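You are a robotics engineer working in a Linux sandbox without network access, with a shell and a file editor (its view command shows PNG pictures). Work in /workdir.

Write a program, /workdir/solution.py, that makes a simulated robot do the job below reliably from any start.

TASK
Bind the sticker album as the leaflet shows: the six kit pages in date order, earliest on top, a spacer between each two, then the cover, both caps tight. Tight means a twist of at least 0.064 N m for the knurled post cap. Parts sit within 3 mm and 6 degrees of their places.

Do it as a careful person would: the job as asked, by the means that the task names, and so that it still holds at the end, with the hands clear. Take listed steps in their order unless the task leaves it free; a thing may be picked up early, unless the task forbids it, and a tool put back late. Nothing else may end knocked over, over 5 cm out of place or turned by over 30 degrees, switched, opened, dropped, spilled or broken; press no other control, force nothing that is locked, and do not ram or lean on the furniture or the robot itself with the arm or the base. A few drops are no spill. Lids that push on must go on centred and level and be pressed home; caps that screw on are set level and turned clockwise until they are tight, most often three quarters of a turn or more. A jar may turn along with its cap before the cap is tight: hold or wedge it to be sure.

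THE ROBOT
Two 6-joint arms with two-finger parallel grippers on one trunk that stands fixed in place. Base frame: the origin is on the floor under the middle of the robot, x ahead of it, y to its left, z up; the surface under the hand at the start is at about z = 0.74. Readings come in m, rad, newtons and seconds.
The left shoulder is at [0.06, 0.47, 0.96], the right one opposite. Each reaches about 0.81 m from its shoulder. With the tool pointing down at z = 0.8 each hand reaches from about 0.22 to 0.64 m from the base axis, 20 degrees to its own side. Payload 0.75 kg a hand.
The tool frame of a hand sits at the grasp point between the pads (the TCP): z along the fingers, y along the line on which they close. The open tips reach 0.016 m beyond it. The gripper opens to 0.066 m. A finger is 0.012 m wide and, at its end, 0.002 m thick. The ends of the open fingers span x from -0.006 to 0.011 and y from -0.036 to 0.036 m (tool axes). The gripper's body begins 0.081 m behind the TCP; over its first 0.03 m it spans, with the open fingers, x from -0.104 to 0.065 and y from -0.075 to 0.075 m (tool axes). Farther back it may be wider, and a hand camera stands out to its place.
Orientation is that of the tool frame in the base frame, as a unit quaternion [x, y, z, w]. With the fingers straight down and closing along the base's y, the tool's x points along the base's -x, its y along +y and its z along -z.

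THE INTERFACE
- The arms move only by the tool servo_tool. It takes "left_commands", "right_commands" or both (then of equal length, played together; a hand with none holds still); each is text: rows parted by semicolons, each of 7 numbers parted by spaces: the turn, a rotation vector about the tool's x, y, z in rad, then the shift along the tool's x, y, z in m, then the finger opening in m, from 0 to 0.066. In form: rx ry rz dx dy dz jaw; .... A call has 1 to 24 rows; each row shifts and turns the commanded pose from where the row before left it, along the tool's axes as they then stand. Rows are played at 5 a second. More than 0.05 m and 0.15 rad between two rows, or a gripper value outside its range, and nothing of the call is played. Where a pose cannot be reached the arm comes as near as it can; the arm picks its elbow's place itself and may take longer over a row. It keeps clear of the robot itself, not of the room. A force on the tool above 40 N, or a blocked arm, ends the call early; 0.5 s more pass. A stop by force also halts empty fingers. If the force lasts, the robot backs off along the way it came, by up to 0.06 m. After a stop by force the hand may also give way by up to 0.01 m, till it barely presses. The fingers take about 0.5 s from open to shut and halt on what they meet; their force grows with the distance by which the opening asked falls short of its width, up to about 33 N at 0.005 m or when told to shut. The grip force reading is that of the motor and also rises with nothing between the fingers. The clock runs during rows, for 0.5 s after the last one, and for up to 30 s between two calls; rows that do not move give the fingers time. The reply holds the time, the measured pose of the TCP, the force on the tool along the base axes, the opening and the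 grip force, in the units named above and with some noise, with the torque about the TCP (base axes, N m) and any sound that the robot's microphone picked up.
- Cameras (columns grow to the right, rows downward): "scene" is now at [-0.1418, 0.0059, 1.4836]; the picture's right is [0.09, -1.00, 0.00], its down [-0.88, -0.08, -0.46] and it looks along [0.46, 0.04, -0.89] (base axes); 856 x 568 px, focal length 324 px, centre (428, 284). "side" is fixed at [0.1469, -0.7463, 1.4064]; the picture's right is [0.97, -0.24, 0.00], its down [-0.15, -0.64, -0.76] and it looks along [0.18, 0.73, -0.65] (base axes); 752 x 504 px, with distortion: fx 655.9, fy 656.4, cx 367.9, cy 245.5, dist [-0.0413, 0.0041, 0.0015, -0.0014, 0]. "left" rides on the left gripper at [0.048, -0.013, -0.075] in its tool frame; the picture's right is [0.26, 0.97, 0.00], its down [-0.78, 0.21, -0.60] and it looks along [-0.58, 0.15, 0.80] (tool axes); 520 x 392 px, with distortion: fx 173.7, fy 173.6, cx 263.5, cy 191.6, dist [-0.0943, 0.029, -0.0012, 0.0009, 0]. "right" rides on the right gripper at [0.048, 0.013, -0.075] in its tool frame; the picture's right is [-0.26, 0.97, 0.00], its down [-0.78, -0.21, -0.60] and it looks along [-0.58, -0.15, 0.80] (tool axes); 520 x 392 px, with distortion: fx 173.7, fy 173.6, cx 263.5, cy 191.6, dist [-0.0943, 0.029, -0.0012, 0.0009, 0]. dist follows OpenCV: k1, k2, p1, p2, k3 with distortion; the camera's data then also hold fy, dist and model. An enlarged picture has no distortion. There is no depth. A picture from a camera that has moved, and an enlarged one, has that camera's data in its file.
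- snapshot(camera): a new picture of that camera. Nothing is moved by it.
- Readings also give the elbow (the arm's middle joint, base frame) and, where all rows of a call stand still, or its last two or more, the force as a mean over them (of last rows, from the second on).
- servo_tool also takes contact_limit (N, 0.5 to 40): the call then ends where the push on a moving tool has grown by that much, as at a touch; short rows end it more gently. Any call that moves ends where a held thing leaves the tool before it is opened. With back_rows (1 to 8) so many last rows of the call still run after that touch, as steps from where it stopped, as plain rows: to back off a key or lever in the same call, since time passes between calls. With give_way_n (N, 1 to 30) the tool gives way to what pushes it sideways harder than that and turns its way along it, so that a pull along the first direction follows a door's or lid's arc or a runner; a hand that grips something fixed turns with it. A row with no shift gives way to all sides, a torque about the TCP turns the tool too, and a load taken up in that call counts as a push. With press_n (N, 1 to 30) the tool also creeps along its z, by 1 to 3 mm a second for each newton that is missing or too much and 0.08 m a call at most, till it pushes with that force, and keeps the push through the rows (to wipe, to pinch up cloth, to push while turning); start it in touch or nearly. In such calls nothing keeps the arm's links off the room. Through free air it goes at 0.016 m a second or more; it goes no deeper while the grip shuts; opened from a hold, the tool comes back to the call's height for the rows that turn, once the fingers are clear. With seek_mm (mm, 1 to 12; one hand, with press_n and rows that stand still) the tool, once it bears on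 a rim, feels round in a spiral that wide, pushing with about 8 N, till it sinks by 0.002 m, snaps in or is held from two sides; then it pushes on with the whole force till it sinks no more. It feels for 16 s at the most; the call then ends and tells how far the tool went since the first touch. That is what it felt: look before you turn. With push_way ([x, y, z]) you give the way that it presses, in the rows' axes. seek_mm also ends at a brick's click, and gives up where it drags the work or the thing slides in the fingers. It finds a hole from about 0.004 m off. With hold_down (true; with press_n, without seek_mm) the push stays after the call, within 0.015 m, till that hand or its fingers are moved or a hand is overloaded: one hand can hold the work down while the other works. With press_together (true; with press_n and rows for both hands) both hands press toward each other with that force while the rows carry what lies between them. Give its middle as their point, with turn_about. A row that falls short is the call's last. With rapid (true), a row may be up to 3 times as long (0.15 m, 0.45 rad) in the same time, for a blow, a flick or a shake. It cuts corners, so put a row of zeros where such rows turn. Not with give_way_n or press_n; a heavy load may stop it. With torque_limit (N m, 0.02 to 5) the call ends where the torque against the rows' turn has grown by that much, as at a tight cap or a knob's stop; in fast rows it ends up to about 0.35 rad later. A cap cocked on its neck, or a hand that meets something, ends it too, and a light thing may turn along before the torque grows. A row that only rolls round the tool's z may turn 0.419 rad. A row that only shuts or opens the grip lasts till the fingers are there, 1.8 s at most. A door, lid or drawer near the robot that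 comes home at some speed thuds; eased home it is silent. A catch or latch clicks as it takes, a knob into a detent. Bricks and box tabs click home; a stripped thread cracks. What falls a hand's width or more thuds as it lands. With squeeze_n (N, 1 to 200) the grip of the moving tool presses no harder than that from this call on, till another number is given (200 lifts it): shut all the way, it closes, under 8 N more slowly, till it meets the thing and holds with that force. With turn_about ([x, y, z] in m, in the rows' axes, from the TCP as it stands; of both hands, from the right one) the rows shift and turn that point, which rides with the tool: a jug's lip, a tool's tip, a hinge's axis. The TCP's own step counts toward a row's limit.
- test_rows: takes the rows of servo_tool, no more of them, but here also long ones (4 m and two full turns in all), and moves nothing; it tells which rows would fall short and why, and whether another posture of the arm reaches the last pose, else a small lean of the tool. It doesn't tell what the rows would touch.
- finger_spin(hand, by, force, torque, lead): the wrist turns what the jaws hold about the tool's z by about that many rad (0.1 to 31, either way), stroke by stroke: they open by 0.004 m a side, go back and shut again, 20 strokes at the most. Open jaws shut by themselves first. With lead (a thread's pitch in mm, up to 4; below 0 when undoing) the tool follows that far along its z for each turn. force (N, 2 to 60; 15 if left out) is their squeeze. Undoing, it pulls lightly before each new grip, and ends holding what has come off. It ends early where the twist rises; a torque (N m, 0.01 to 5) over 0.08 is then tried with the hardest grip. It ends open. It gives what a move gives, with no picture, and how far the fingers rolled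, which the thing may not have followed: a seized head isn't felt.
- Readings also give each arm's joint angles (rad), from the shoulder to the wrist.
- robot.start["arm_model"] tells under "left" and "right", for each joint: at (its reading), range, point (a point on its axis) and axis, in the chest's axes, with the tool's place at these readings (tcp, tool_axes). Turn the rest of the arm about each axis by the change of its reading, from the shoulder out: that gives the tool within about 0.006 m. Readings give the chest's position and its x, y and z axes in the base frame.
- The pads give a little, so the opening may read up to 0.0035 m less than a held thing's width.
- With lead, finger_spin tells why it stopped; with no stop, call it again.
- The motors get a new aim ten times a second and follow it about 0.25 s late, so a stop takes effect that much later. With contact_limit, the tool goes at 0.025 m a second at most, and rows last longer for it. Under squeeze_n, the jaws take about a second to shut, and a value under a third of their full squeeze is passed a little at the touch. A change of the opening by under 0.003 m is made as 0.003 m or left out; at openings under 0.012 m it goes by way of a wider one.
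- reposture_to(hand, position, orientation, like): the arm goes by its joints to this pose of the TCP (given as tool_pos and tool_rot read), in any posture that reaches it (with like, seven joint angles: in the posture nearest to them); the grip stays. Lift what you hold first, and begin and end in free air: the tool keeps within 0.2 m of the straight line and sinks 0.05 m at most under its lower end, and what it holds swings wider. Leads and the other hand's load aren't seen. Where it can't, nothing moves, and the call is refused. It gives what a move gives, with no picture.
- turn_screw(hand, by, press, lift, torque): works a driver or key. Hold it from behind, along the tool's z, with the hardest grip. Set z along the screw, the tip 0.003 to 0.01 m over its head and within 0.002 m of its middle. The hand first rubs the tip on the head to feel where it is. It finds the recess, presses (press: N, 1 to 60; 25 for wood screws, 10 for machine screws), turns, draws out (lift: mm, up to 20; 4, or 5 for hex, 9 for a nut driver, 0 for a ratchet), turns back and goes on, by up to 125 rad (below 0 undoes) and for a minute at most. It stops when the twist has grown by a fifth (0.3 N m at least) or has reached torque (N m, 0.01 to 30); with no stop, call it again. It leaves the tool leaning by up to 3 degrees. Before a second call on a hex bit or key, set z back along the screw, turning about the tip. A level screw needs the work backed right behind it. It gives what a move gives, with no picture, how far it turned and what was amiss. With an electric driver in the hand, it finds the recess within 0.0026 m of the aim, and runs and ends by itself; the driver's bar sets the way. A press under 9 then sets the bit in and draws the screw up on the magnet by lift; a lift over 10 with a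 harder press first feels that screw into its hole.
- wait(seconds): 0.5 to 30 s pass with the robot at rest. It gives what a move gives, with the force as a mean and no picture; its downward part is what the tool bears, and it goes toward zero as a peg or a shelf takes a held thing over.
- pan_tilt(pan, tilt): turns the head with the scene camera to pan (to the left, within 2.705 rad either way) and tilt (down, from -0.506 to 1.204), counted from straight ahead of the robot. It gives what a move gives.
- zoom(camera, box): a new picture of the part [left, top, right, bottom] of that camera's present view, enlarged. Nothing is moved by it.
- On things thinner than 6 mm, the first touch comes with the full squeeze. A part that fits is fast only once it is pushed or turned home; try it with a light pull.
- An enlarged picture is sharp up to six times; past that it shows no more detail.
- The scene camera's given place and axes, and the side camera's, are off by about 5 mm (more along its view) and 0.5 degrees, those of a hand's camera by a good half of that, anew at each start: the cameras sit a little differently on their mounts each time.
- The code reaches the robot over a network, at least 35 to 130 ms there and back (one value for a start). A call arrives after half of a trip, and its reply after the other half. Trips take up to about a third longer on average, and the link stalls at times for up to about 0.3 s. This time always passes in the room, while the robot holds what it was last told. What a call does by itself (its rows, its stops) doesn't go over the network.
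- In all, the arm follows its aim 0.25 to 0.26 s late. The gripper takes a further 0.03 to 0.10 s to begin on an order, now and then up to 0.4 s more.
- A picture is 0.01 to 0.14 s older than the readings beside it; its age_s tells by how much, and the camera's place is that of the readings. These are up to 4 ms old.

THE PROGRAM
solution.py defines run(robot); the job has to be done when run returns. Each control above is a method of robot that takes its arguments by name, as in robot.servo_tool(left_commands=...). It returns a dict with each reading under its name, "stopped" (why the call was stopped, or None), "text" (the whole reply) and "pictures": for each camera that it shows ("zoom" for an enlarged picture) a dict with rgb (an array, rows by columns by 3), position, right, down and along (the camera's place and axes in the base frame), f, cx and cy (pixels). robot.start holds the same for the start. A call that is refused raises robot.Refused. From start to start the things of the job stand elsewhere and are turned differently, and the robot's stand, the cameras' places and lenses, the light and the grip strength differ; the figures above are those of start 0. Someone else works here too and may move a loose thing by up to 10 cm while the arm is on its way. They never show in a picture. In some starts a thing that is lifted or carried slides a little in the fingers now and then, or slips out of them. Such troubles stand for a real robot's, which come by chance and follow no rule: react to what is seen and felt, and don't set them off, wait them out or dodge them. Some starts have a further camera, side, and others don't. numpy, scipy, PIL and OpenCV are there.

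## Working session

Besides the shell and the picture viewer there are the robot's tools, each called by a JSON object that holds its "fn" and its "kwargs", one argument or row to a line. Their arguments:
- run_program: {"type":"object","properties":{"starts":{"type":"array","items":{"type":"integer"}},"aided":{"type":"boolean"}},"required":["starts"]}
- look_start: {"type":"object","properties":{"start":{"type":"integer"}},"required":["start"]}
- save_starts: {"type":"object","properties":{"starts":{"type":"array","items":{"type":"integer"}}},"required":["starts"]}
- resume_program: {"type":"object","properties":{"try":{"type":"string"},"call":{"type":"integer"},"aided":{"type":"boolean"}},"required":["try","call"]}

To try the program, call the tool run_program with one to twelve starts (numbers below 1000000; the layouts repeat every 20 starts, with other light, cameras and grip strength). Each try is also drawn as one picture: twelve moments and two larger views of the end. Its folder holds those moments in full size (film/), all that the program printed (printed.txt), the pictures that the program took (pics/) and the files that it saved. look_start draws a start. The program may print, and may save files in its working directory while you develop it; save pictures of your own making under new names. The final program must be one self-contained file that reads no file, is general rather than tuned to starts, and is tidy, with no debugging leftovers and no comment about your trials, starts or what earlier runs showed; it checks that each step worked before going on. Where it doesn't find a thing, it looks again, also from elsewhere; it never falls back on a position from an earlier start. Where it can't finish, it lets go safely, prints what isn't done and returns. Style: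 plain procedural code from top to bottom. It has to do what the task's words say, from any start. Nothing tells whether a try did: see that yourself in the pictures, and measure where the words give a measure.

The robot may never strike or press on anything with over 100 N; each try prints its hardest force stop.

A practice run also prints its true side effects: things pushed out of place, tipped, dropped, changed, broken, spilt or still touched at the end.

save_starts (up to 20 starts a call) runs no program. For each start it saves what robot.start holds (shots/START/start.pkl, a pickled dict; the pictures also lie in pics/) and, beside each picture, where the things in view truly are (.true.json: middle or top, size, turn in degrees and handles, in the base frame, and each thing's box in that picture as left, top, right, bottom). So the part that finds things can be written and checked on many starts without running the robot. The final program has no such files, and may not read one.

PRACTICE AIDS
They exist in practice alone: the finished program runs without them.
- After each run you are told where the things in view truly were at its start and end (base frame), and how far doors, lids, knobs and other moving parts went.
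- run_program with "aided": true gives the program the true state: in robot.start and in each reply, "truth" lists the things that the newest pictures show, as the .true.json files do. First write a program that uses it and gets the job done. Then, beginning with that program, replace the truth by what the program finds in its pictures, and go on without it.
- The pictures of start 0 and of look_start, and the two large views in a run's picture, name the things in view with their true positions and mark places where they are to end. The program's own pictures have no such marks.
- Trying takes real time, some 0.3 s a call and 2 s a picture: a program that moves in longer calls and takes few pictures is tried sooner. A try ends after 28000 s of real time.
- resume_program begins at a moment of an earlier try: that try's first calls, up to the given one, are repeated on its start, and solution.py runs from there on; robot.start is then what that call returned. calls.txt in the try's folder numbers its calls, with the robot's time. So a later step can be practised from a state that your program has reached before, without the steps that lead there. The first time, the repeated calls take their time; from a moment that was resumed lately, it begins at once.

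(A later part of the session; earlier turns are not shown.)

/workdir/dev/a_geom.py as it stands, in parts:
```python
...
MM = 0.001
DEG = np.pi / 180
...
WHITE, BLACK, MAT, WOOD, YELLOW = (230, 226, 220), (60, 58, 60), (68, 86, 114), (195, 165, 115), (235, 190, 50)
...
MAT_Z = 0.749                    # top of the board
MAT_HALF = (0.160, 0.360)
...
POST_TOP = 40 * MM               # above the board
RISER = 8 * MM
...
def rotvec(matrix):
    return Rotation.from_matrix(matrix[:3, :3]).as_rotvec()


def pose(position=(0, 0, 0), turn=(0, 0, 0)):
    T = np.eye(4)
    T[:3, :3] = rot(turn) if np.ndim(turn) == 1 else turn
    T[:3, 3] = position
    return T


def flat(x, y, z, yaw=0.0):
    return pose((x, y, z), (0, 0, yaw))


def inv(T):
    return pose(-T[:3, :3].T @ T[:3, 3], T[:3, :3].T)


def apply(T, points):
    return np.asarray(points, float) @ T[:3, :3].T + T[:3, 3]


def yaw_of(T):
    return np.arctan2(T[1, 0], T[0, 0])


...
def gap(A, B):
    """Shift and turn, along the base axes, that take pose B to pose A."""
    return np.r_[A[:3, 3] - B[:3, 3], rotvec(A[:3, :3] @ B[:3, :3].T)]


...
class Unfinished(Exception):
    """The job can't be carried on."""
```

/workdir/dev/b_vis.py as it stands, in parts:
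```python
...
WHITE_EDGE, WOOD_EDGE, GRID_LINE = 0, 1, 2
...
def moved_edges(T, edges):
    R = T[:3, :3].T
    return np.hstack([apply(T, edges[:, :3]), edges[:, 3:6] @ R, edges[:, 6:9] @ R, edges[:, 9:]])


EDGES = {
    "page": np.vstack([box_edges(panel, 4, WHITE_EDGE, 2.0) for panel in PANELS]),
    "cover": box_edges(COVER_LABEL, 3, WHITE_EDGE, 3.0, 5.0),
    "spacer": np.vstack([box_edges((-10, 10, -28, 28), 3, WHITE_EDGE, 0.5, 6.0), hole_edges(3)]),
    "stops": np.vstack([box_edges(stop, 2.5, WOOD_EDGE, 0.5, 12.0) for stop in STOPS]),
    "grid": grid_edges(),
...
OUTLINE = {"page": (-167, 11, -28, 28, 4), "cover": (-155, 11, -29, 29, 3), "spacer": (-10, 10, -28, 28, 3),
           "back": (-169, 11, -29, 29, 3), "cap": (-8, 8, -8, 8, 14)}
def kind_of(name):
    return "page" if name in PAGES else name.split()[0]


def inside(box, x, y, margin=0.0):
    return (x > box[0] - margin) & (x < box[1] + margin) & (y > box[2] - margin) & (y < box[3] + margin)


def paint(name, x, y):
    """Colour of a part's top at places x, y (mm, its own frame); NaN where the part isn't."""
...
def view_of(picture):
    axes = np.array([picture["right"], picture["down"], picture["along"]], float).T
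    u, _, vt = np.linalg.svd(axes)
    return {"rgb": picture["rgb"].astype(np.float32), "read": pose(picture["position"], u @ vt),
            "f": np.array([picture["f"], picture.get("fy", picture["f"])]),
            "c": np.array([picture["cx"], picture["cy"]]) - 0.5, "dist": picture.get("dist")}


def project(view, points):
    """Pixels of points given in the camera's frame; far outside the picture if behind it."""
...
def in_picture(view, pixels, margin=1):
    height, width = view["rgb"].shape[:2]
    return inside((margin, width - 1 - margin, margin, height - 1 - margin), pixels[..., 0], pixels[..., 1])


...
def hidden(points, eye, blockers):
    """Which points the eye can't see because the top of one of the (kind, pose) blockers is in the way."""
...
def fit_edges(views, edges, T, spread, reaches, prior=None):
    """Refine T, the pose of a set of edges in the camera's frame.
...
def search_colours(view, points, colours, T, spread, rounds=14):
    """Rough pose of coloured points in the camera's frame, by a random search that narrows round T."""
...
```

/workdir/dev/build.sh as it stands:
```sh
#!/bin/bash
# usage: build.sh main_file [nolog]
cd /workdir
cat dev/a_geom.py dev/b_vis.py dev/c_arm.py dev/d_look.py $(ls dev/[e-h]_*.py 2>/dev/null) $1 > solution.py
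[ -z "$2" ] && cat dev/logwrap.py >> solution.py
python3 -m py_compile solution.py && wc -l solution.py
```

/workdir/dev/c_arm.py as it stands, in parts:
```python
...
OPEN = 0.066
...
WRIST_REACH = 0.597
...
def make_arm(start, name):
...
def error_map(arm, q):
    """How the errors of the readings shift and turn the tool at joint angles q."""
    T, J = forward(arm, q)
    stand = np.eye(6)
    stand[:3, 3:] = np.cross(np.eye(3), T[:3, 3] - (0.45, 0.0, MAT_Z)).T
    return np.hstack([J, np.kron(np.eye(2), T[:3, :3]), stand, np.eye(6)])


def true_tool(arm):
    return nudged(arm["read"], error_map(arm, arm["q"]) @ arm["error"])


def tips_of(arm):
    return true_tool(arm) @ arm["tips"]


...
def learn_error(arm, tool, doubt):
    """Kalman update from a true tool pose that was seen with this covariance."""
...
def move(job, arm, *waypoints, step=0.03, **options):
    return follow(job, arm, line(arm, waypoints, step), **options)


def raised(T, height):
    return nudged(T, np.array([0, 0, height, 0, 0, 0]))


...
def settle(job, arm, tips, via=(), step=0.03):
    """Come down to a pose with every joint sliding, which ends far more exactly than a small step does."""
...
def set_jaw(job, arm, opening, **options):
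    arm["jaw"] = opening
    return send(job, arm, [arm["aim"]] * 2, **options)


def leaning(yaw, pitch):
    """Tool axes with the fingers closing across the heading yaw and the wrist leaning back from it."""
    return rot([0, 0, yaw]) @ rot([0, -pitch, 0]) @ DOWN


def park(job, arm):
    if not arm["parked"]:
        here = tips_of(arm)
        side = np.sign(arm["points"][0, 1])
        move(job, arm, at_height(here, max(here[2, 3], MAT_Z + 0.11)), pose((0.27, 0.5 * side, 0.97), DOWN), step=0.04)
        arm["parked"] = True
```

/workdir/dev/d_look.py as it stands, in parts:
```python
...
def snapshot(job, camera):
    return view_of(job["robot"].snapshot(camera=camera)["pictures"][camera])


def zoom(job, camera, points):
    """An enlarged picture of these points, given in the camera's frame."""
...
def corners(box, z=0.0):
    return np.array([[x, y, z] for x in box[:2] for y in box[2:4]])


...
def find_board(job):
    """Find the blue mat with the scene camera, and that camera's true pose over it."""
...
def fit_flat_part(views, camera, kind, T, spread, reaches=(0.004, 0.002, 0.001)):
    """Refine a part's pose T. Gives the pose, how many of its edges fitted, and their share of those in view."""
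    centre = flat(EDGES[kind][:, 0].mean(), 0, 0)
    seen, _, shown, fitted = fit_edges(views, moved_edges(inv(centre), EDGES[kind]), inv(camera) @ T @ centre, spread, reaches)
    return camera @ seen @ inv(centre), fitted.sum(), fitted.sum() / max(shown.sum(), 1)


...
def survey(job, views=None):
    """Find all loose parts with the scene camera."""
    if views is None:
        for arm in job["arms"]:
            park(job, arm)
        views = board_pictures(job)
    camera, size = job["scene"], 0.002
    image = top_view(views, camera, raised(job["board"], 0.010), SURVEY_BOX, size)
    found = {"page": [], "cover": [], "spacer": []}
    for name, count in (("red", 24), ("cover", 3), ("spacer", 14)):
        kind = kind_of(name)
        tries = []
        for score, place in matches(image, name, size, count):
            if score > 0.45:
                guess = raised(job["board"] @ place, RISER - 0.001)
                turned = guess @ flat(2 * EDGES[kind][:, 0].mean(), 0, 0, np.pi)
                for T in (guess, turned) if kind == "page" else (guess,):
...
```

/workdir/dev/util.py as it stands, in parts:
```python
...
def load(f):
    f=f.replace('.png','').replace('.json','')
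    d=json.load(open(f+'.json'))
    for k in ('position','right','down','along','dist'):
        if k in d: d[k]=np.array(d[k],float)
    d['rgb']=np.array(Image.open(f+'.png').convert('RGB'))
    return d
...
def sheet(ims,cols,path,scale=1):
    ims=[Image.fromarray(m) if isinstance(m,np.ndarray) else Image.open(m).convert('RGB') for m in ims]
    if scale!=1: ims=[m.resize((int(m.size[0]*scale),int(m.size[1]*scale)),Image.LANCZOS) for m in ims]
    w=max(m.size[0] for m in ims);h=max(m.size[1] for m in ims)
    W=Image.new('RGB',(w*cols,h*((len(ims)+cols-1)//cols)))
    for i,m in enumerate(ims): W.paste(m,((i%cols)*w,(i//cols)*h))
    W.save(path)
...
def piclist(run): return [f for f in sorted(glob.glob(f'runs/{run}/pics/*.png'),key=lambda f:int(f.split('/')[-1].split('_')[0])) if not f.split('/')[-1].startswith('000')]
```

```bash
cd /workdir && cat dev/util.py dev/logwrap.py dev/exp4.py dev/an2.py dev/an4.py
```

```text
import json, numpy as np, cv2, glob, pickle
from PIL import Image
from scipy.spatial.transform import Rotation as Rot
def load(f):
    f=f.replace('.png','').replace('.json','')
    d=json.load(open(f+'.json'))
    for k in ('position','right','down','along','dist'):
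        if k in d: d[k]=np.array(d[k],float)
    d['rgb']=np.array(Image.open(f+'.png').convert('RGB'))
    return d
def camR(p): 
    R=np.array([p['right'],p['down'],p['along']]).T
    u,s,vt=np.linalg.svd(R); return u@vt
def proj(p,X,R=None,t=None):
    R=camR(p) if R is None else R; t=p['position'] if t is None else t
    c=(np.asarray(X,float)-t)@R
    x,y=c[...,0]/c[...,2],c[...,1]/c[...,2]
    if 'dist' in p:
        k1,k2,p1,p2,k3=p['dist']; r=x*x+y*y; g=1+r*(k1+r*(k2+r*k3))
        x,y=x*g+2*p1*x*y+p2*(r+2*x*x), y*g+p1*(r+2*y*y)+2*p2*x*y
    return np.stack([p['f']*x+p['cx'],p.get('fy',p['f'])*y+p['cy']],-1)
def ortho(p,x0,x1,y0,y1,z,res,R=None,t=None):
    xs=np.arange(x1,x0,-res); ys=np.arange(y1,y0,-res)
    X=np.stack(np.broadcast_arrays(xs[:,None],ys[None,:],z),-1)
    uv=proj(p,X,R,t).astype(np.float32)-0.5
    return cv2.remap(p['rgb'],uv[...,0],uv[...,1],cv2.INTER_LINEAR)
def sheet(ims,cols,path,scale=1):
    ims=[Image.fromarray(m) if isinstance(m,np.ndarray) else Image.open(m).convert('RGB') for m in ims]
    if scale!=1: ims=[m.resize((int(m.size[0]*scale),int(m.size[1]*scale)),Image.LANCZOS) for m in ims]
    w=max(m.size[0] for m in ims);h=max(m.size[1] for m in ims)
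    W=Image.new('RGB',(w*cols,h*((len(ims)+cols-1)//cols)))
    for i,m in enumerate(ims): W.paste(m,((i%cols)*w,(i//cols)*h))
    W.save(path)
def grid(im,x1,y1,res,x0,y0,step=0.01):
    im=im.copy()
    for x in np.arange(np.ceil(x0/step)*step,x1,step):
        r=int((x1-x)/res); cv2.line(im,(0,r),(8,r),(255,255,0)); cv2.putText(im,'%d'%round(x*1000),(10,r+4),0,0.35,(255,255,0))
    for y in np.arange(np.ceil(y0/step)*step,y1,step):
        c=int((y1-y)/res); cv2.line(im,(c,0),(c,8),(255,255,0)); cv2.putText(im,'%d'%round(y*1000),(c-12,20),0,0.35,(255,255,0))
    return im
def piclist(run): return [f for f in sorted(glob.glob(f'runs/{run}/pics/*.png'),key=lambda f:int(f.split('/')[-1].split('_')[0])) if not f.split('/')[-1].startswith('000')]


class _Log:
    def __init__(s, robot):
        s.r = robot; s.start = robot.start; s.Refused = robot.Refused; s.log = []; s.n = 0
    def __getattr__(s, name):
        f = getattr(s.r, name)
        def g(**kw):
            s.n += 1
            r = f(**kw)
            s.log.append((s.n, name, kw, {k: v for k, v in r.items() if k != 'pictures'}))
            return r
        return g
    def note(s, *a):
        s.log.append((s.n, 'note', a, None))
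    def save(s):
        import pickle
        pickle.dump(({k: v for k, v in s.start.items() if k != 'pictures'}, s.log), open('log.pkl', 'wb'))


_run = run


def run(robot):
    w = _Log(robot)
    try:
        _run(w)
    finally:
        w.save()

def run(robot):
    import time
    start = robot.start
    job = {"robot": robot, "arms": [make_arm(start, n) for n in ("left", "right")], "bound": [], "parts": {},
           "wide": {n: view_of(start["pictures"][n]) for n in ("left", "right")}}
    for arm in job["arms"]:
        park(job, arm)
        zoom(job, arm["name"], apply(inv(arm["mount"]) @ arm["tips"], [[0.012,0.045,0],[0.012,-0.045,0],[-0.015,0.045,-0.015],[-0.015,-0.045,-0.015]]))
    t=time.time()
    views = find_board(job)
    survey(job, views)
    print('board', job['board'][:2,3].round(4), round(yaw_of(job['board'])/DEG,2), '%.1f s'%(time.time()-t))
    for n,T in sorted(job['parts'].items(),key=lambda a:-a[1][1,3]):
        L=inv(job['board'])@T
        print(n,(L[:3,3]*1e3).round(1),(rotvec(L)/DEG).round(1))
import sys,pickle,time; sys.path.insert(0,'dev')
import util, kin
exec(open('dev/a_geom.py').read()+open('dev/b_vis.py').read())
np.set_printoptions(linewidth=200,suppress=True,precision=2)
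def layout(bx,by):
    W={}
    for n,y in zip(['brown','green','red','orange','purple','blue'],[.308,.22,.132,.044,-.22,-.308]): W[n]=flat(bx+.129,by+y,.757)
    W['cover']=flat(bx+.129,by-.132,.757); W['back']=flat(bx+.129,by-.044,.749)
    for i,y in enumerate([.3,.21,.12,-.21,-.3]): W['spacer %d'%i]=flat(bx-.1,by+y,.757)
    return flat(bx,by,.749),W
def world_edges(B,W):
    E=[moved_edges(B,EDGES['grid']),moved_edges(B@flat(*JIG_ON_MAT,0),EDGES['stops'])]
    for n,T in W.items():
        if kind_of(n) in EDGES: E.append(moved_edges(T,EDGES[kind_of(n)]))
    return np.vstack(E)
def world_points(B,W,n=12000):
    r=np.random.default_rng(0)
    X=apply(B,np.c_[r.uniform(-.185,.16,n),r.uniform(-.385,.385,n),np.zeros(n)])
    L=apply(inv(B),X)
    C=np.where(inside((-.16,.16,-.36,.36),L[:,0],L[:,1])[:,None],MAT,WOOD).astype(np.float32)
    for k,T in W.items():
        L=apply(inv(T),X)/MM; c=paint(k,L[:,0],L[:,1]); m=~np.isnan(c[:,0]); C[m]=c[m]; X[m,2]=T[2,3]+OUTLINE[kind_of(k)][4]*MM
    return X,C
def locate(v,B,W,draw=None):
    cam=v['read']
    piv=cam@pose((0,0,0.09)); piv=pose(piv[:3,3])
    X,C=world_points(B,W)
    m=in_picture(v,project(v,apply(inv(cam),X)),-20); d=np.linalg.norm(X-cam[:3,3],axis=1); m&=np.random.default_rng(1).random(len(X))<(0.15/d)**2
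    X,C=X[m][:1500],C[m][:1500]
    T,sc=search_colours(v,apply(inv(piv),X),C,inv(cam)@piv,np.array([.007]*3+[3*DEG]*3))
    c0=piv@inv(T)
    E=world_edges(B,W)
    E=E[~hidden(E[:,:3],c0[:3,3],[(kind_of(k),t) for k,t in W.items()])]
    T,cov,shown,fit=fit_edges([v],moved_edges(inv(piv),E),T,[.01]*3+[5*DEG]*3,[.004,.002,.0012])
    c=piv@inv(T)
    if draw:
        im=cv2.resize(v['rgb'].astype(np.uint8),None,fx=2,fy=2,interpolation=cv2.INTER_CUBIC)
        for e,s,f in zip(E,shown,fit):
            if s:
                a,b=(project(v,apply(inv(c),[e[:3]-e[3:6],e[:3]+e[3:6]]))*2+.5).round().astype(int); cv2.line(im,tuple(a),tuple(b),(0,255,0) if f else (255,0,0))
        draw.append(im)
    return c,sc,gap(c,c0),np.sqrt(np.diag(cov)),[(int((shown&(E[:,9]==k)).sum()),int((fit&(E[:,9]==k)).sum())) for k in range(3)]
if __name__=='__main__':
  for run in sys.argv[1:]:
    s,L=pickle.load(open(f'runs/{run}/log.pkl','rb'))
    B,W=layout(.39,-.02); out=[]; draw=[0]
    for i,e in enumerate(L):
        if e[1]=='snapshot':
            t=time.time()
            v=view_of(util.load(util.piclist(run)[len(out)]))
            r=L[i-2][3]; tool=pose(r['right_tool_pos'],Rotation.from_quat(r['right_tool_rot']).as_matrix())
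            c,sc,dg,sd,st=locate(v,B,W,draw)
            mount=inv(tool)@v['read']
            g=gap(c@inv(mount),tool)
            out.append((np.array(r['right_joint angles'])[kin.J6],v['read'],c,tool,L[i-1][2]))
            print(e[0],'%.2f'%sc,'coarse',np.r_[dg[:3]*1e3,dg[3:]/DEG].round(1),st,'sd %.2f %.2f'%(sd[:3].max()*1e3,sd[3:].max()/DEG),'ERR',np.r_[g[:3]*1e3,g[3:]/DEG],'%.1f'%(time.time()-t))
    pickle.dump(out,open(f'tmp/{run}.pkl','wb'))
    util.sheet([draw[k] for k in (1,16,20,25)],2,'tmp/a.png',0.9)
import sys,pickle; sys.path.insert(0,'dev')
import util
exec(open('dev/a_geom.py').read()+open('dev/b_vis.py').read())
from scipy.optimize import least_squares
np.set_printoptions(linewidth=200,suppress=True,precision=2)
s,L=pickle.load(open('runs/007_start0/log.pkl','rb'))
fs=util.piclist('007_start0')[:3]
r=L[2][3]; tool=pose(r['right_tool_pos'],Rotation.from_quat(r['right_tool_rot']).as_matrix())
V=[view_of(util.load(f)) for f in fs]
mount=inv(tool)@V[0]['read']; print(mount*1000)
jaws=[65.9,56.2,16.0]
k=520/600
# hand-picked rough lines (600 px scale): tip edge, far inner edge, near outer edge; for -y and +y fingers
rough=[{-1:[((85,254),(107,298)),((107,298),(82,450)),((79,255),(0,300))],1:[((468,163),(470,218)),((470,218),(598,448)),((477,160),(599,173))]},
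       {-1:[((111,248),(132,293)),((132,293),(110,450)),((105,249),(0,311))],1:[((436,170),(439,225)),((439,225),(560,450)),((445,167),(599,188))]},
       {-1:[((221,222),(237,270)),((237,270),(230,450)),((215,224),(0,372))],1:[((314,200),(323,246)),((323,246),(396,450)),((322,198),(599,277))]}]
obs=[]
for v,jaw,R in zip(V,jaws,rough):
    g=v['rgb'].mean(2)
    for sg,ls in R.items():
        for j,(a,b) in enumerate(ls):
            a=np.array(a)*k;b=np.array(b)*k; d=(b-a)/np.linalg.norm(b-a);n=np.array([-d[1],d[0]])
            u=np.arange(-5,5.01,.25); P=a+(b-a)*np.linspace(.15,.85,12)[:,None]
            pr=sample(g,P[:,None]+n*u[:,None]); gr=abs(gaussian_filter1d(pr,4,axis=1,order=1,mode='nearest'))
            P=P+n*u[gr.argmax(1)][:,None]
            obs.append((v,jaw,sg,j,P))
def lines(x,jaw,sg):
    w,th,ax,ay,bx,by=x[3:9]
    A=np.array([w,sg*jaw/2,0]);B=np.array([-w,sg*jaw/2,0]);A2=A+[0,sg*th,0]
    return [(A,B),(B,B+np.array([-ax,sg*ay,-1])*20),(A2,A2+np.array([bx,sg*by,-1])*20)]
def f(x):
    out=[]
    for v,jaw,sg,j,P in obs:
        T=inv(mount)@pose((x[:3]+[0,0,16])*MM,x[9:12]*DEG)
        a,b=project(v,apply(T,np.array(lines(x,jaw,sg)[j])*MM)); d=(b-a)/np.linalg.norm(b-a)
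        out.append((P-a)@[-d[1],d[0]])
    return np.r_[np.concatenate(out),x[9:12]/0.3]
r=least_squares(f,[0,0,0,5,1.5,.2,0,.3,.3,0,0,0],loss='soft_l1',f_scale=.5)
print(r.x,np.std(r.fun)); print(np.sqrt(np.diag(np.linalg.inv(r.jac.T@r.jac)))*.5); print(r.x[5:9].round(4).tolist())
for h in('left','right'):
    d=pickle.load(open('shots/0/start.pkl','rb')); t=pose(d[h+'_tool_pos'],Rotation.from_quat(d[h+'_tool_rot']).as_matrix()); print((inv(t)@view_of(d['pictures'][h])['read'])[:3]*1000)
```

```bash
cd /workdir && ls runs/008_start1 runs/008_start1/pics && cat runs/008_start1/calls.txt | cut -c1-200 && python3 -c "
import sys; sys.path.insert(0,'dev'); import util
ims=[]
for s in (1,10,15,18):
    ims+=util.piclist('008_start%d'%s)[:2]
util.sheet(ims,4,'tmp/a.png',0.9)
"; nproc
```

```text
runs/008_start1:
calls.txt
film
film.png
log.pkl
pics
printed.txt
solution.py

runs/008_start1/pics:
000_left.json
000_left.png
000_right.json
000_right.png
000_scene.json
000_scene.png
000_side.json
000_side.png
002_zoom.json
002_zoom.png
005_zoom.json
005_zoom.png
007_scene.json
007_scene.png
008_zoom.json
008_zoom.png
009_zoom.json
009_zoom.png
1 2.9 s servo_tool
2 2.9 s zoom
3 5.5 s servo_tool
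4 5.6 s zoom
5 6.8 s pan_tilt
6 6.9 s snapshot
7 7.0 s zoom
8 7.1 s zoom
2
```

View /workdir/tmp/a.png

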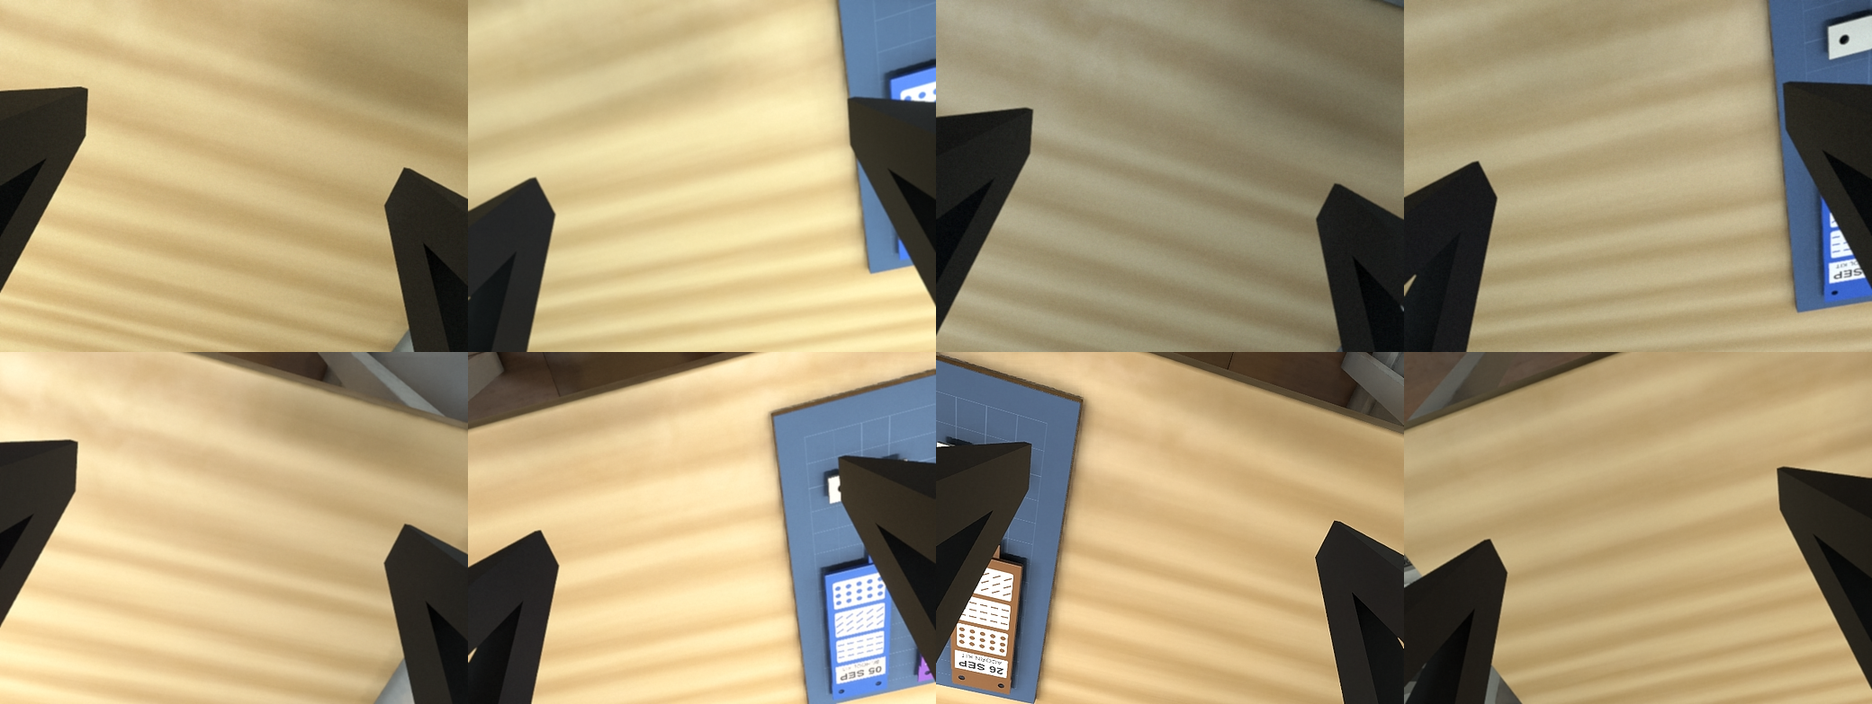

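View /workdir/start0/pics/000_scene.png

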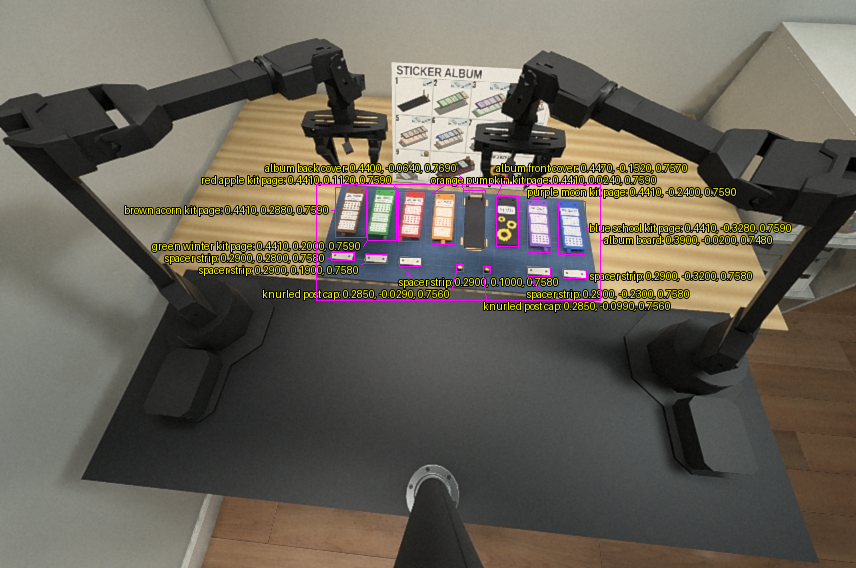

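```bash
cd /workdir && python3 -c "
import pickle,json,numpy as np,glob
s,L=pickle.load(open('runs/008_start1/log.pkl','rb'))
print(s['arm_model']['right']['range'], s['arm_model']['right']['at'])
print(L[1][1],list(L[1][3].keys())); print(L[1][3]['text'][:300]); print(L[5][1],list(L[5][3].keys()))
for k in range(20):
    t=json.load(open('shots/%d/pics/000_scene.true.json'%k))
    t=t if isinstance(t,list) else t.get('things',t)
    if k==0: print(t[0],t[3])
    b=[x for x in t if 'board' in x['name']][0]
    key='middle' if 'middle' in b else 'top'
    print(k,b[key][:2],[(np.round(np.array(x.get('middle',x.get('top')))[:2]-b[key][:2],3)).tolist() for x in t if 'cap' in x['name']])
"; python3 -c "
import sys; sys.path.insert(0,'/workdir/dev'); import util,os; os.chdir('/workdir')
util.sheet(util.piclist('008_start15')[3:5]+util.piclist('008_start10')[3:5],2,'tmp/a.png',0.9)"
```

```text
[[-3.05433, 3.05433], [-1.81514, 1.22173], [0.0, 0.0], [0.03491, 3.10669], [-3.05433, 3.05433], [-1.8326, 2.19911], [-3.05433, 3.05433]] [0.7175, 0.17733, 0.0, 1.55509, 0.00035, 1.42175, 0.71506]
zoom ['stopped', 'text', '3.01 times; it has an f, cx and cy of its own']
3.01 times; it has an f, cx and cy of its own
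snapshot ['stopped', 'text', 'taken']
{'name': 'green winter kit page', 'centre': [0.441, 0.2, 0.759], 'size': [0.056, 0.178, 0.004], 'yaw': -90.0, 'tilt': 0, 'foot_top_z': [0.757, 0.761], 'box': [367, 189, 396, 240]} {'name': 'spacer strip', 'centre': [0.29, 0.19, 0.758], 'size': [0.056, 0.02, 0.003], 'yaw': -90.0, 'tilt': 0, 'foot_top_z': [0.757, 0.76], 'box': [365, 254, 387, 263]}Traceback (most recent call last):
  File "<string>", line 12, in <module>
    print(k,b[key][:2],[(np.round(np.array(x.get('middle',x.get('top')))[:2]-b[key][:2],3)).tolist() for x in t if 'cap' in x['name']])
            ~^^^^^
KeyError: 'top'
```

View /workdir/tmp/a.png

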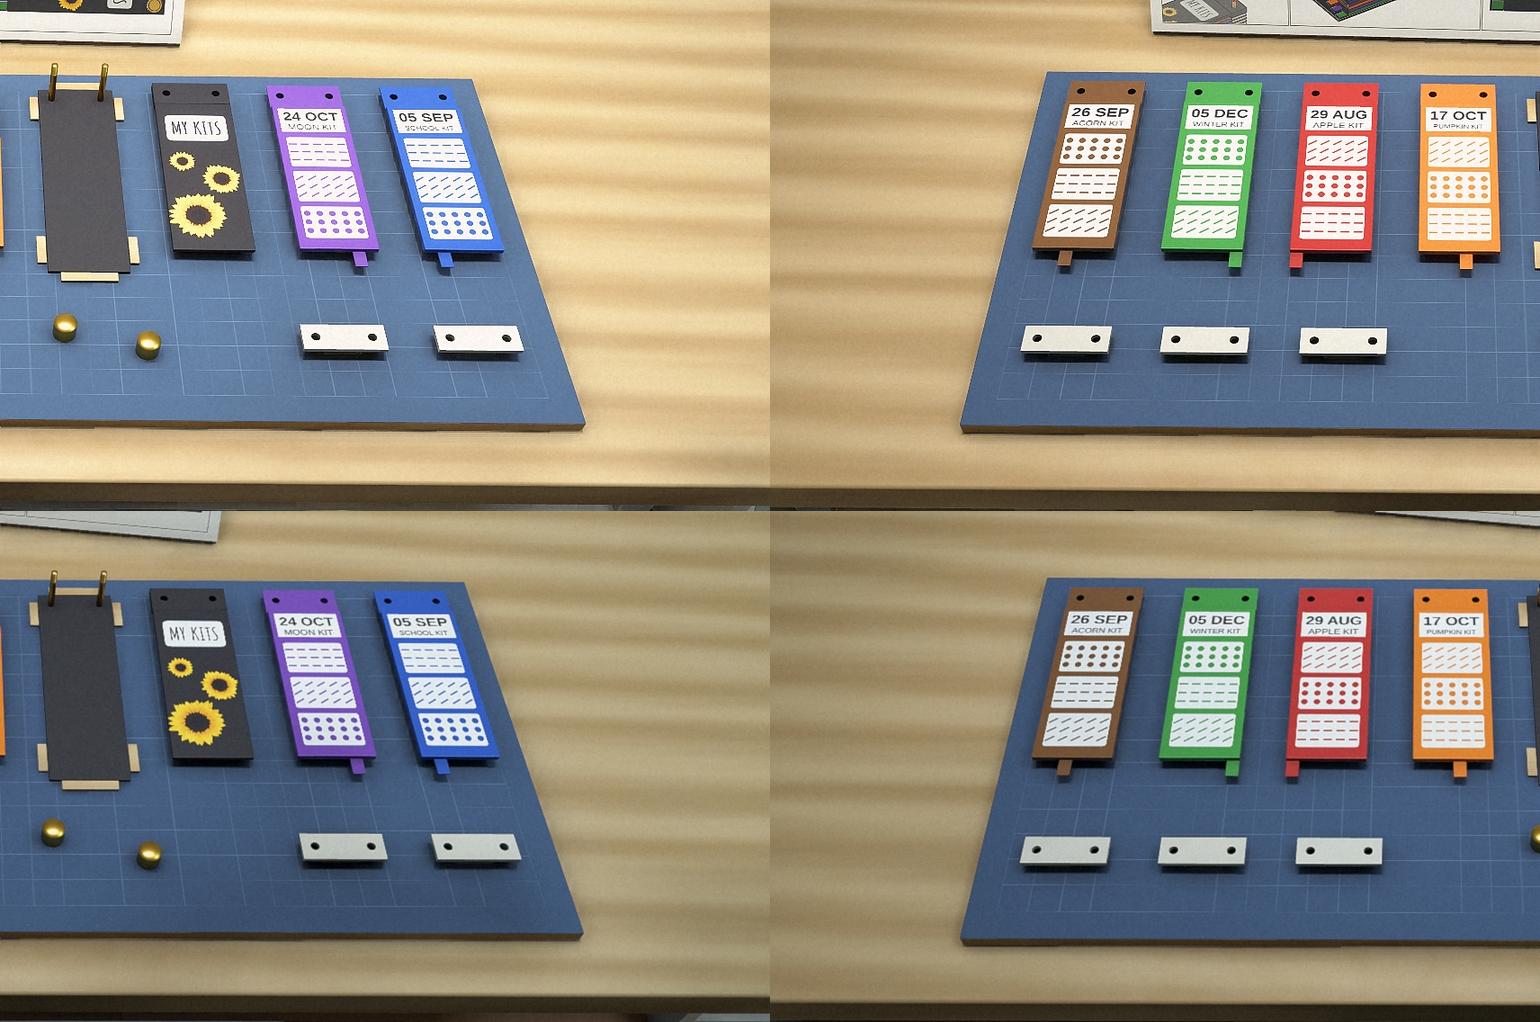

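```bash
cd /workdir && python3 -c "
import pickle,json,numpy as np,glob
for k in range(20):
    t=json.load(open('shots/%d/pics/000_scene.true.json'%k))
    t=t if isinstance(t,list) else t.get('things',t)
    b=[x for x in t if 'board' in x['name']][0]
    print(k,b['centre'][:2],[(np.round(np.array(x['centre'])[:2]-b['centre'][:2],3)).tolist() for x in t if 'cap' in x['name']], [ (x['name'],x['centre'],x['size'],x['yaw']) for x in t if not any(w in x['name'] for w in ('page','cap','spacer','cover','board'))])
print([x for x in t if 'cap' in x['name'] or 'cover' in x['name']])
"
cat > dev/e_hand.py <<'EOF'

# ---------------------------------------------------------------- the hand cameras

def finger_edges(width):
    """The outline of both fingertips in the tips frame: end, far inner edge and near outer edge."""
    rows = []
    for side in (-1, 1):
        near, far = (np.array([x, side * width / 2 / MM, 0]) for x in (5.07, -5.07))
        for start, way, into in ((near, far - near, (0, 0, -1)), (far, 14 * np.array([-0.351, side * 0.098, -1]), (1, 0, 0)),
                                 (near + (0, side * 1.6, 0), 8 * np.array([0.197, side * 0.448, -1]), (-1, 0, 0))):
            rows += [np.r_[(start + way * share) * MM, way * 0.1 * MM, into, WOOD_EDGE] for share in (0.25, 0.5, 0.75)]
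    return np.array(rows)


def find_fingertips(job, arm):
    """Measure where the fingertips lie before the hand's camera, whose mount is known only roughly."""
    for opening in (0.045, 0.030, 0.056):
        set_jaw(job, arm, opening)
        edges = finger_edges(arm["width"])
        guess = inv(arm["mount"]) @ arm["tips"]
        view = zoom(job, arm["name"], apply(guess, corners((-0.022, 0.016, -0.012 - opening / 2, 0.012 + opening / 2), -0.004)))
        fits = [fit_edges([view], edges, guess @ flat(x, y, 0), [0.004] * 3 + [0.3 * DEG] * 3, (0.004, 0.002, 0.001), guess)
                for x in (0, -0.003, 0.003) for y in (0, -0.003, 0.003)]
        T, _, _, fitted = max(fits, key=lambda fit: fit[3].sum())
        print(arm["name"], "tips", fitted.sum(), (arm["mount"] @ T)[:3, 3] / MM, rotvec(arm["mount"] @ T) / DEG)
        if fitted.mean() > 0.75:
            arm["tips"] = arm["mount"] @ T
            return
    raise Unfinished("the %s fingertips were not seen" % arm["name"])


def lying(job):
    """(name, pose) of all that lies on the board."""
    return [("back", job["back"]), *job["bound"].items(), *job["parts"].items()]


def board_colours(job):
    """Points scattered over the board and round it, and the colours that they should have."""
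    spots = np.random.default_rng(0).uniform((-0.19, -0.39, 0), (0.19, 0.39, 0), (14000, 3))
    on_mat = (abs(spots[:, :2]) < MAT_HALF).all(1)
    points, colours = apply(job["board"], spots), np.where(on_mat[:, None], MAT, WOOD).astype(np.float32)
    for name, T in lying(job):
        local = apply(inv(T), points) / MM
        colour = paint(name, local[:, 0], local[:, 1])
        covered = ~np.isnan(colour[:, 0])
        colours[covered], points[covered, 2] = colour[covered], T[2, 3] + OUTLINE[kind_of(name)][4] * MM
    return points, colours


def look(job, arm):
    """Take a picture with the hand's camera and learn from the board in it where the hand truly is.

    Gives the picture and the camera's true pose.
    """
    view = job["wide"][arm["name"]] = snapshot(job, arm["name"])
    arm["read"] = view["read"] @ inv(arm["mount"])
    camera = true_tool(arm) @ arm["mount"]
    pivot = pose(tips_of(arm)[:3, 3])
    blockers = [(kind_of(name), T) for name, T in lying(job)]
    if arm["held"]:
        blockers.append((kind_of(arm["held"]), tips_of(arm) @ arm["grip"]))
    edges = np.vstack([moved_edges(job["board"], EDGES["grid"]), moved_edges(job["back"], EDGES["stops"])]
                      + [moved_edges(T, EDGES[kind_of(name)]) for name, T in job["parts"].items() if kind_of(name) in EDGES])
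    edges = moved_edges(inv(pivot), edges[~hidden(edges[:, :3], camera[:3, 3], blockers)])
    for search in (False, True) if arm["known"] else (True,):
        T = inv(camera) @ pivot
        if search:
            points, colours = board_colours(job)
            near = np.random.default_rng(1).random(len(points)) < (0.15 / np.linalg.norm(points - camera[:3, 3], axis=1)) ** 2
            use = near & in_picture(view, project(view, apply(inv(camera), points)), -20) & ~hidden(points, camera[:3, 3], blockers)
            T, _ = search_colours(view, apply(inv(pivot), points[use][:1500]), colours[use][:1500], T,
                                  np.array([0.007] * 3 + [3 * DEG] * 3))
        T, doubt, shown, fitted = fit_edges([view], edges, T, [0.005] * 3 + [2 * DEG] * 3, (0.004, 0.002, 0.0012))
        seen = pivot @ inv(T)
        print("  look", arm["name"], search, [(int((shown & (edges[:, 9] == k)).sum()), int((fitted & (edges[:, 9] == k)).sum())) for k in range(3)],
              "moved", (gap(seen @ inv(arm["mount"]) @ arm["tips"], tips_of(arm)) / ([MM] * 3 + [DEG] * 3)).round(1),
              "sd", (np.sqrt(np.diag(doubt)) / ([MM] * 3 + [DEG] * 3)).round(2))
        if fitted.sum() > 40 and fitted.sum() > 0.2 * shown.sum():
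            learn_error(arm, seen @ inv(arm["mount"]), 4 * doubt + np.diag([0.1 * MM] * 3 + [0.03 * DEG] * 3) ** 2)
            return view, true_tool(arm) @ arm["mount"]
    return view, None
EOF
cat > dev/f_plan.py <<'EOF'

# ---------------------------------------------------------------- what each arm can reach

GRIPPER = np.array([[x, y, z] for x in np.linspace(-0.104, 0.065, 9) for y in np.linspace(-0.075, 0.075, 7)
                    for z in (-0.097, -0.127)] + [[x, 0, z] for x in (-0.04, 0.04) for z in (-0.16, -0.2, -0.24)])


def wrist_distance(arm, tips):
    wrist = apply(tips @ inv(arm["tips"]), (0, 0, -0.1997))
    if arm["known"]:
        wrist = wrist - (error_map(arm, arm["q"]) @ arm["error"])[:3] * 0
    return np.linalg.norm(wrist - arm["points"][1])


def room(job, tips):
    """How far the gripper's body stays from the robot's platform, the leaflet and what lies on the board."""
    points = apply(tips, GRIPPER)
    x, _, z = apply(inv(job["board"]), points).T
    album = apply(inv(job["back"]), points) / MM
    height = z - np.where(inside(OUTLINE["back"], album[:, 0], album[:, 1], 10), 0.031, 0.013)
    platform = np.maximum(points[:, 0] - 0.18, points[:, 2] - 0.835)
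    leaflet = 0.87 * (0.195 + 0.565 * z - x)
    return min(height.min(), platform.min(), leaflet.min())


def strain(job, arm, tips):
    """Zero for an easy pose, growing toward the limits of reach and room, infinite beyond them."""
    distance, space = wrist_distance(arm, tips), room(job, tips)
    if distance > WRIST_REACH or space < 0.008:
        return np.inf
    return (max(distance - 0.56, 0) / 0.02) ** 2 + (max(0.03 - space, 0) / 0.015) ** 2


def grips(name):
    """Ways to take a part: (cost, the fingertips' pose in the part's frame, before it is sunk to its height)."""
    kind = kind_of(name)
    places = {"spacer": (0, -3), "page": (-70, -85, -100, -115), "cover": (-65, -80, -95, -110)}[kind]
    return [(((pitch - 10) / 15) ** 2 + ((x - places[0]) / (4 if kind == "spacer" else 25)) ** 2,
             flat(x * MM, 0, 0) @ pose(turn=leaning(0, pitch * DEG)))
            for x in places for pitch in range(0, 49, 3)]


def best_carry(job, arm, name, source, target):
    """The easiest grip with which this arm takes a part from one pose to another: (cost, grip)."""
    options = []
    for cost, grip in grips(name):
        for T in (source, target):
            if cost < np.inf:
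                cost += max(strain(job, arm, T @ grip), strain(job, arm, raised(T @ grip, 0.035)))
        options.append((cost, grip))
    return min(options, key=lambda option: option[0])
EOF
cat > dev/exp5.py <<'EOF'

def truth(job, arm, word):
    r = job["robot"].snapshot(camera=arm["name"])
    for t in r.get("truth", []):
        if word in t["name"]:
            print("   TRUE", t["name"], t["centre"], t["yaw"], t["tilt"], t["foot_top_z"])

def show(label, T):
    print("  ", label, (T[:3, 3] / MM).round(1), (rotvec(T) / DEG).round(1))

def showgap(label, A, B):
    print("  ", label, (gap(A, B) / ([MM] * 3 + [DEG] * 3)).round(1))

def run(robot):
    np.set_printoptions(suppress=True, precision=2, linewidth=200)
    start = robot.start
    job = {"robot": robot, "arms": [make_arm(start, n) for n in ("left", "right")], "bound": {}, "parts": {},
           "wide": {n: view_of(start["pictures"][n]) for n in ("left", "right")}}
    for arm in job["arms"]:
        park(job, arm)
        find_fingertips(job, arm)
        arm["jaw"] = OPEN
    survey(job, find_board(job))
    for n, T in list(job["parts"].items()):
        job["parts"][n] = fit_flat_part(job["views"], job["scene"], kind_of(n), flat(T[0, 3], T[1, 3], MAT_Z + RISER, yaw_of(T)), [0.004, 0.004, 1e-5, 1e-4, 1e-4, 0.05])[0]
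        show(n, job["parts"][n])
    arm = job["arms"][1]
    level = 0.003
    spacer = min([n for n in job["parts"] if "spacer" in n], key=lambda n: job["parts"][n][1, 3])
    for name in ("purple", spacer):
        kind = kind_of(name)
        T = job["parts"][name]
        if kind == "spacer" and abs(yaw_of(T)) > 2: T = T @ flat(0, 0, 0, np.pi)
        target = raised(job["back"], level)
        cost, grip = best_carry(job, arm, name, T, target)
        pitch = np.arccos(-grip[2, 2])
        print(name, "cost", cost, "grip", grip[0, 3], pitch / DEG)
        grip = raised(grip, -0.003 + 0.005 * np.sin(pitch))
        move(job, arm, raised(T @ grip, 0.09), raised(T @ grip, 0.06))
        look(job, arm)
        move(job, arm, raised(T @ grip, 0.018), step=0.015)
        view, camera = look(job, arm)
        U, count, share = fit_flat_part([view], camera, kind, T, [0.004, 0.004, 0.002, 0.02, 0.02, 0.05])
        showgap("part %d %.2f" % (count, share), U, T)
        T = flat(*U[:3, 3], yaw_of(U))
        showgap("hover", tips_of(arm), raised(T @ grip, 0.018))
        move(job, arm, T @ grip, step=0.006)
        showgap("down", tips_of(arm), T @ grip)
        look(job, arm)
        set_jaw(job, arm, 0.0, squeeze_n=12)
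        print("width", arm["width"])
        arm["held"], arm["grip"] = name, inv(tips_of(arm)) @ T
        del job["parts"][name]
        move(job, arm, raised(tips_of(arm), 0.05), step=0.012)
        def in_hand():
            view, camera = look(job, arm)
            H = tips_of(arm) @ arm["grip"]
            close = zoom(job, arm["name"], apply(inv(camera) @ H, corners((-0.085, 0.014, -0.03, 0.03)) if kind != "spacer" else corners((-0.014, 0.014, -0.032, 0.032))))
            U, count, share = fit_flat_part([view, close], camera, kind, H, [0.003, 0.003, 0.002, 0.04, 0.04, 0.04])
            showgap("in hand %d %.2f" % (count, share), U, H)
            arm["grip"] = inv(tips_of(arm)) @ U
            show("centre", U @ flat(-0.078 if kind == "page" else 0, 0, 0.002 if kind == "page" else 0.0015))
            truth(job, arm, name.split()[0] if kind == "page" else "zzz")
        in_hand()
        over = raised(job["back"], POST_TOP + 0.003)
        move(job, arm, raised(over, 0.02) @ inv(arm["grip"]))
        in_hand()
        for k in range(4):
            settle(job, arm, over @ inv(arm["grip"]))
            miss = gap(tips_of(arm) @ arm["grip"], over)
            showgap("settled", tips_of(arm) @ arm["grip"], over)
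            if np.hypot(*miss[:2]) < 0.0006 and abs(miss[5]) < 0.6 * DEG:
                break
        in_hand()
        truth(job, arm, "back")
        for z in (POST_TOP - 0.004, POST_TOP - 0.012, POST_TOP - 0.022, level + 0.004):
            goal = raised(job["back"], z)
            move(job, arm, goal @ inv(arm["grip"]), step=0.004)
            showgap("lowered", tips_of(arm) @ arm["grip"], goal)
            print("   force", arm["force"])
            truth(job, arm, "back")
        in_hand()
        set_jaw(job, arm, OPEN)
        arm["held"] = None
        job["bound"][name] = target
        move(job, arm, raised(tips_of(arm), 0.05), step=0.015)
        look(job, arm)
        level += 0.001
EOF
python3 - <<'EOF'
s=open('/workdir/dev/d_look.py').read()
s=s.replace('''    camera, size = job["scene"], 0.002
''','''    camera, size = job["scene"], 0.002
    job["views"] = views
''')
open('/workdir/dev/d_look.py','w').write(s)
EOF
dev/build.sh dev/exp5.py
```

```text
0 [0.39, -0.02] [[-0.105, -0.009], [-0.105, -0.079]] []
1 [0.39, -0.07] [[-0.105, -0.009], [-0.105, -0.079]] []
2 [0.44, 0.08] [[-0.105, -0.009], [-0.105, -0.065]] []
3 [0.39, 0.08] [[-0.105, -0.009], [-0.105, -0.079]] []
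4 [0.39, -0.02] [[-0.105, -0.009], [-0.105, -0.079]] []
5 [0.39, -0.02] [[-0.105, -0.009], [-0.106, -0.087]] []
6 [0.39, -0.07] [[-0.105, -0.009], [-0.105, -0.079]] []
7 [0.39, -0.02] [[-0.105, -0.009], [-0.106, -0.069]] []
8 [0.44, -0.02] [[-0.105, -0.009], [-0.105, -0.079]] []
9 [0.39, -0.07] [[-0.105, -0.009], [-0.115, -0.064]] []
10 [0.44, -0.07] [[-0.087, -0.015], [-0.105, -0.079]] []
11 [0.44, -0.07] [[-0.105, -0.009], [-0.101, -0.061]] []
12 [0.39, -0.02] [[-0.105, -0.009], [-0.086, -0.066]] []
13 [0.39, -0.02] [[-0.108, 0.008], [-0.105, -0.079]] []
14 [0.44, 0.03] [[-0.076, -0.018], [-0.091, -0.08]] []
15 [0.49, -0.07] [[-0.091, -0.024], [-0.105, -0.079]] []
16 [0.39, -0.07] [[-0.105, -0.009], [-0.105, -0.079]] []
17 [0.44, 0.03] [[-0.086, 0.007], [-0.105, -0.079]] []
18 [0.49, 0.08] [[-0.105, -0.009], [-0.105, -0.079]] []
19 [0.39, -0.07] [[-0.105, -0.009], [-0.105, -0.079]] []
[{'name': 'album front cover', 'centre': [0.447, -0.202, 0.757], 'size': [0.058, 0.166, 0.006], 'yaw': -90.0, 'tilt': 0, 'foot_top_z': [0.754, 0.76], 'box': [448, 255, 485, 309]}, {'name': 'knurled post cap', 'centre': [0.285, -0.079, 0.756], 'size': [0.016, 0.016, 0.014], 'yaw': 90.0, 'tilt': 0, 'foot_top_z': [0.749, 0.762], 'box': [425, 339, 432, 348]}, {'name': 'knurled post cap', 'centre': [0.285, -0.149, 0.756], 'size': [0.016, 0.016, 0.014], 'yaw': 90.0, 'tilt': 0, 'foot_top_z': [0.749, 0.762], 'box': [455, 335, 462, 343]}, {'name': 'album back cover', 'centre': [0.44, -0.114, 0.769], 'size': [0.058, 0.18, 0.04], 'yaw': -90.0, 'tilt': 0, 'foot_top_z': [0.749, 0.789], 'box': [415, 255, 450, 321]}]
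935 solution.py
```

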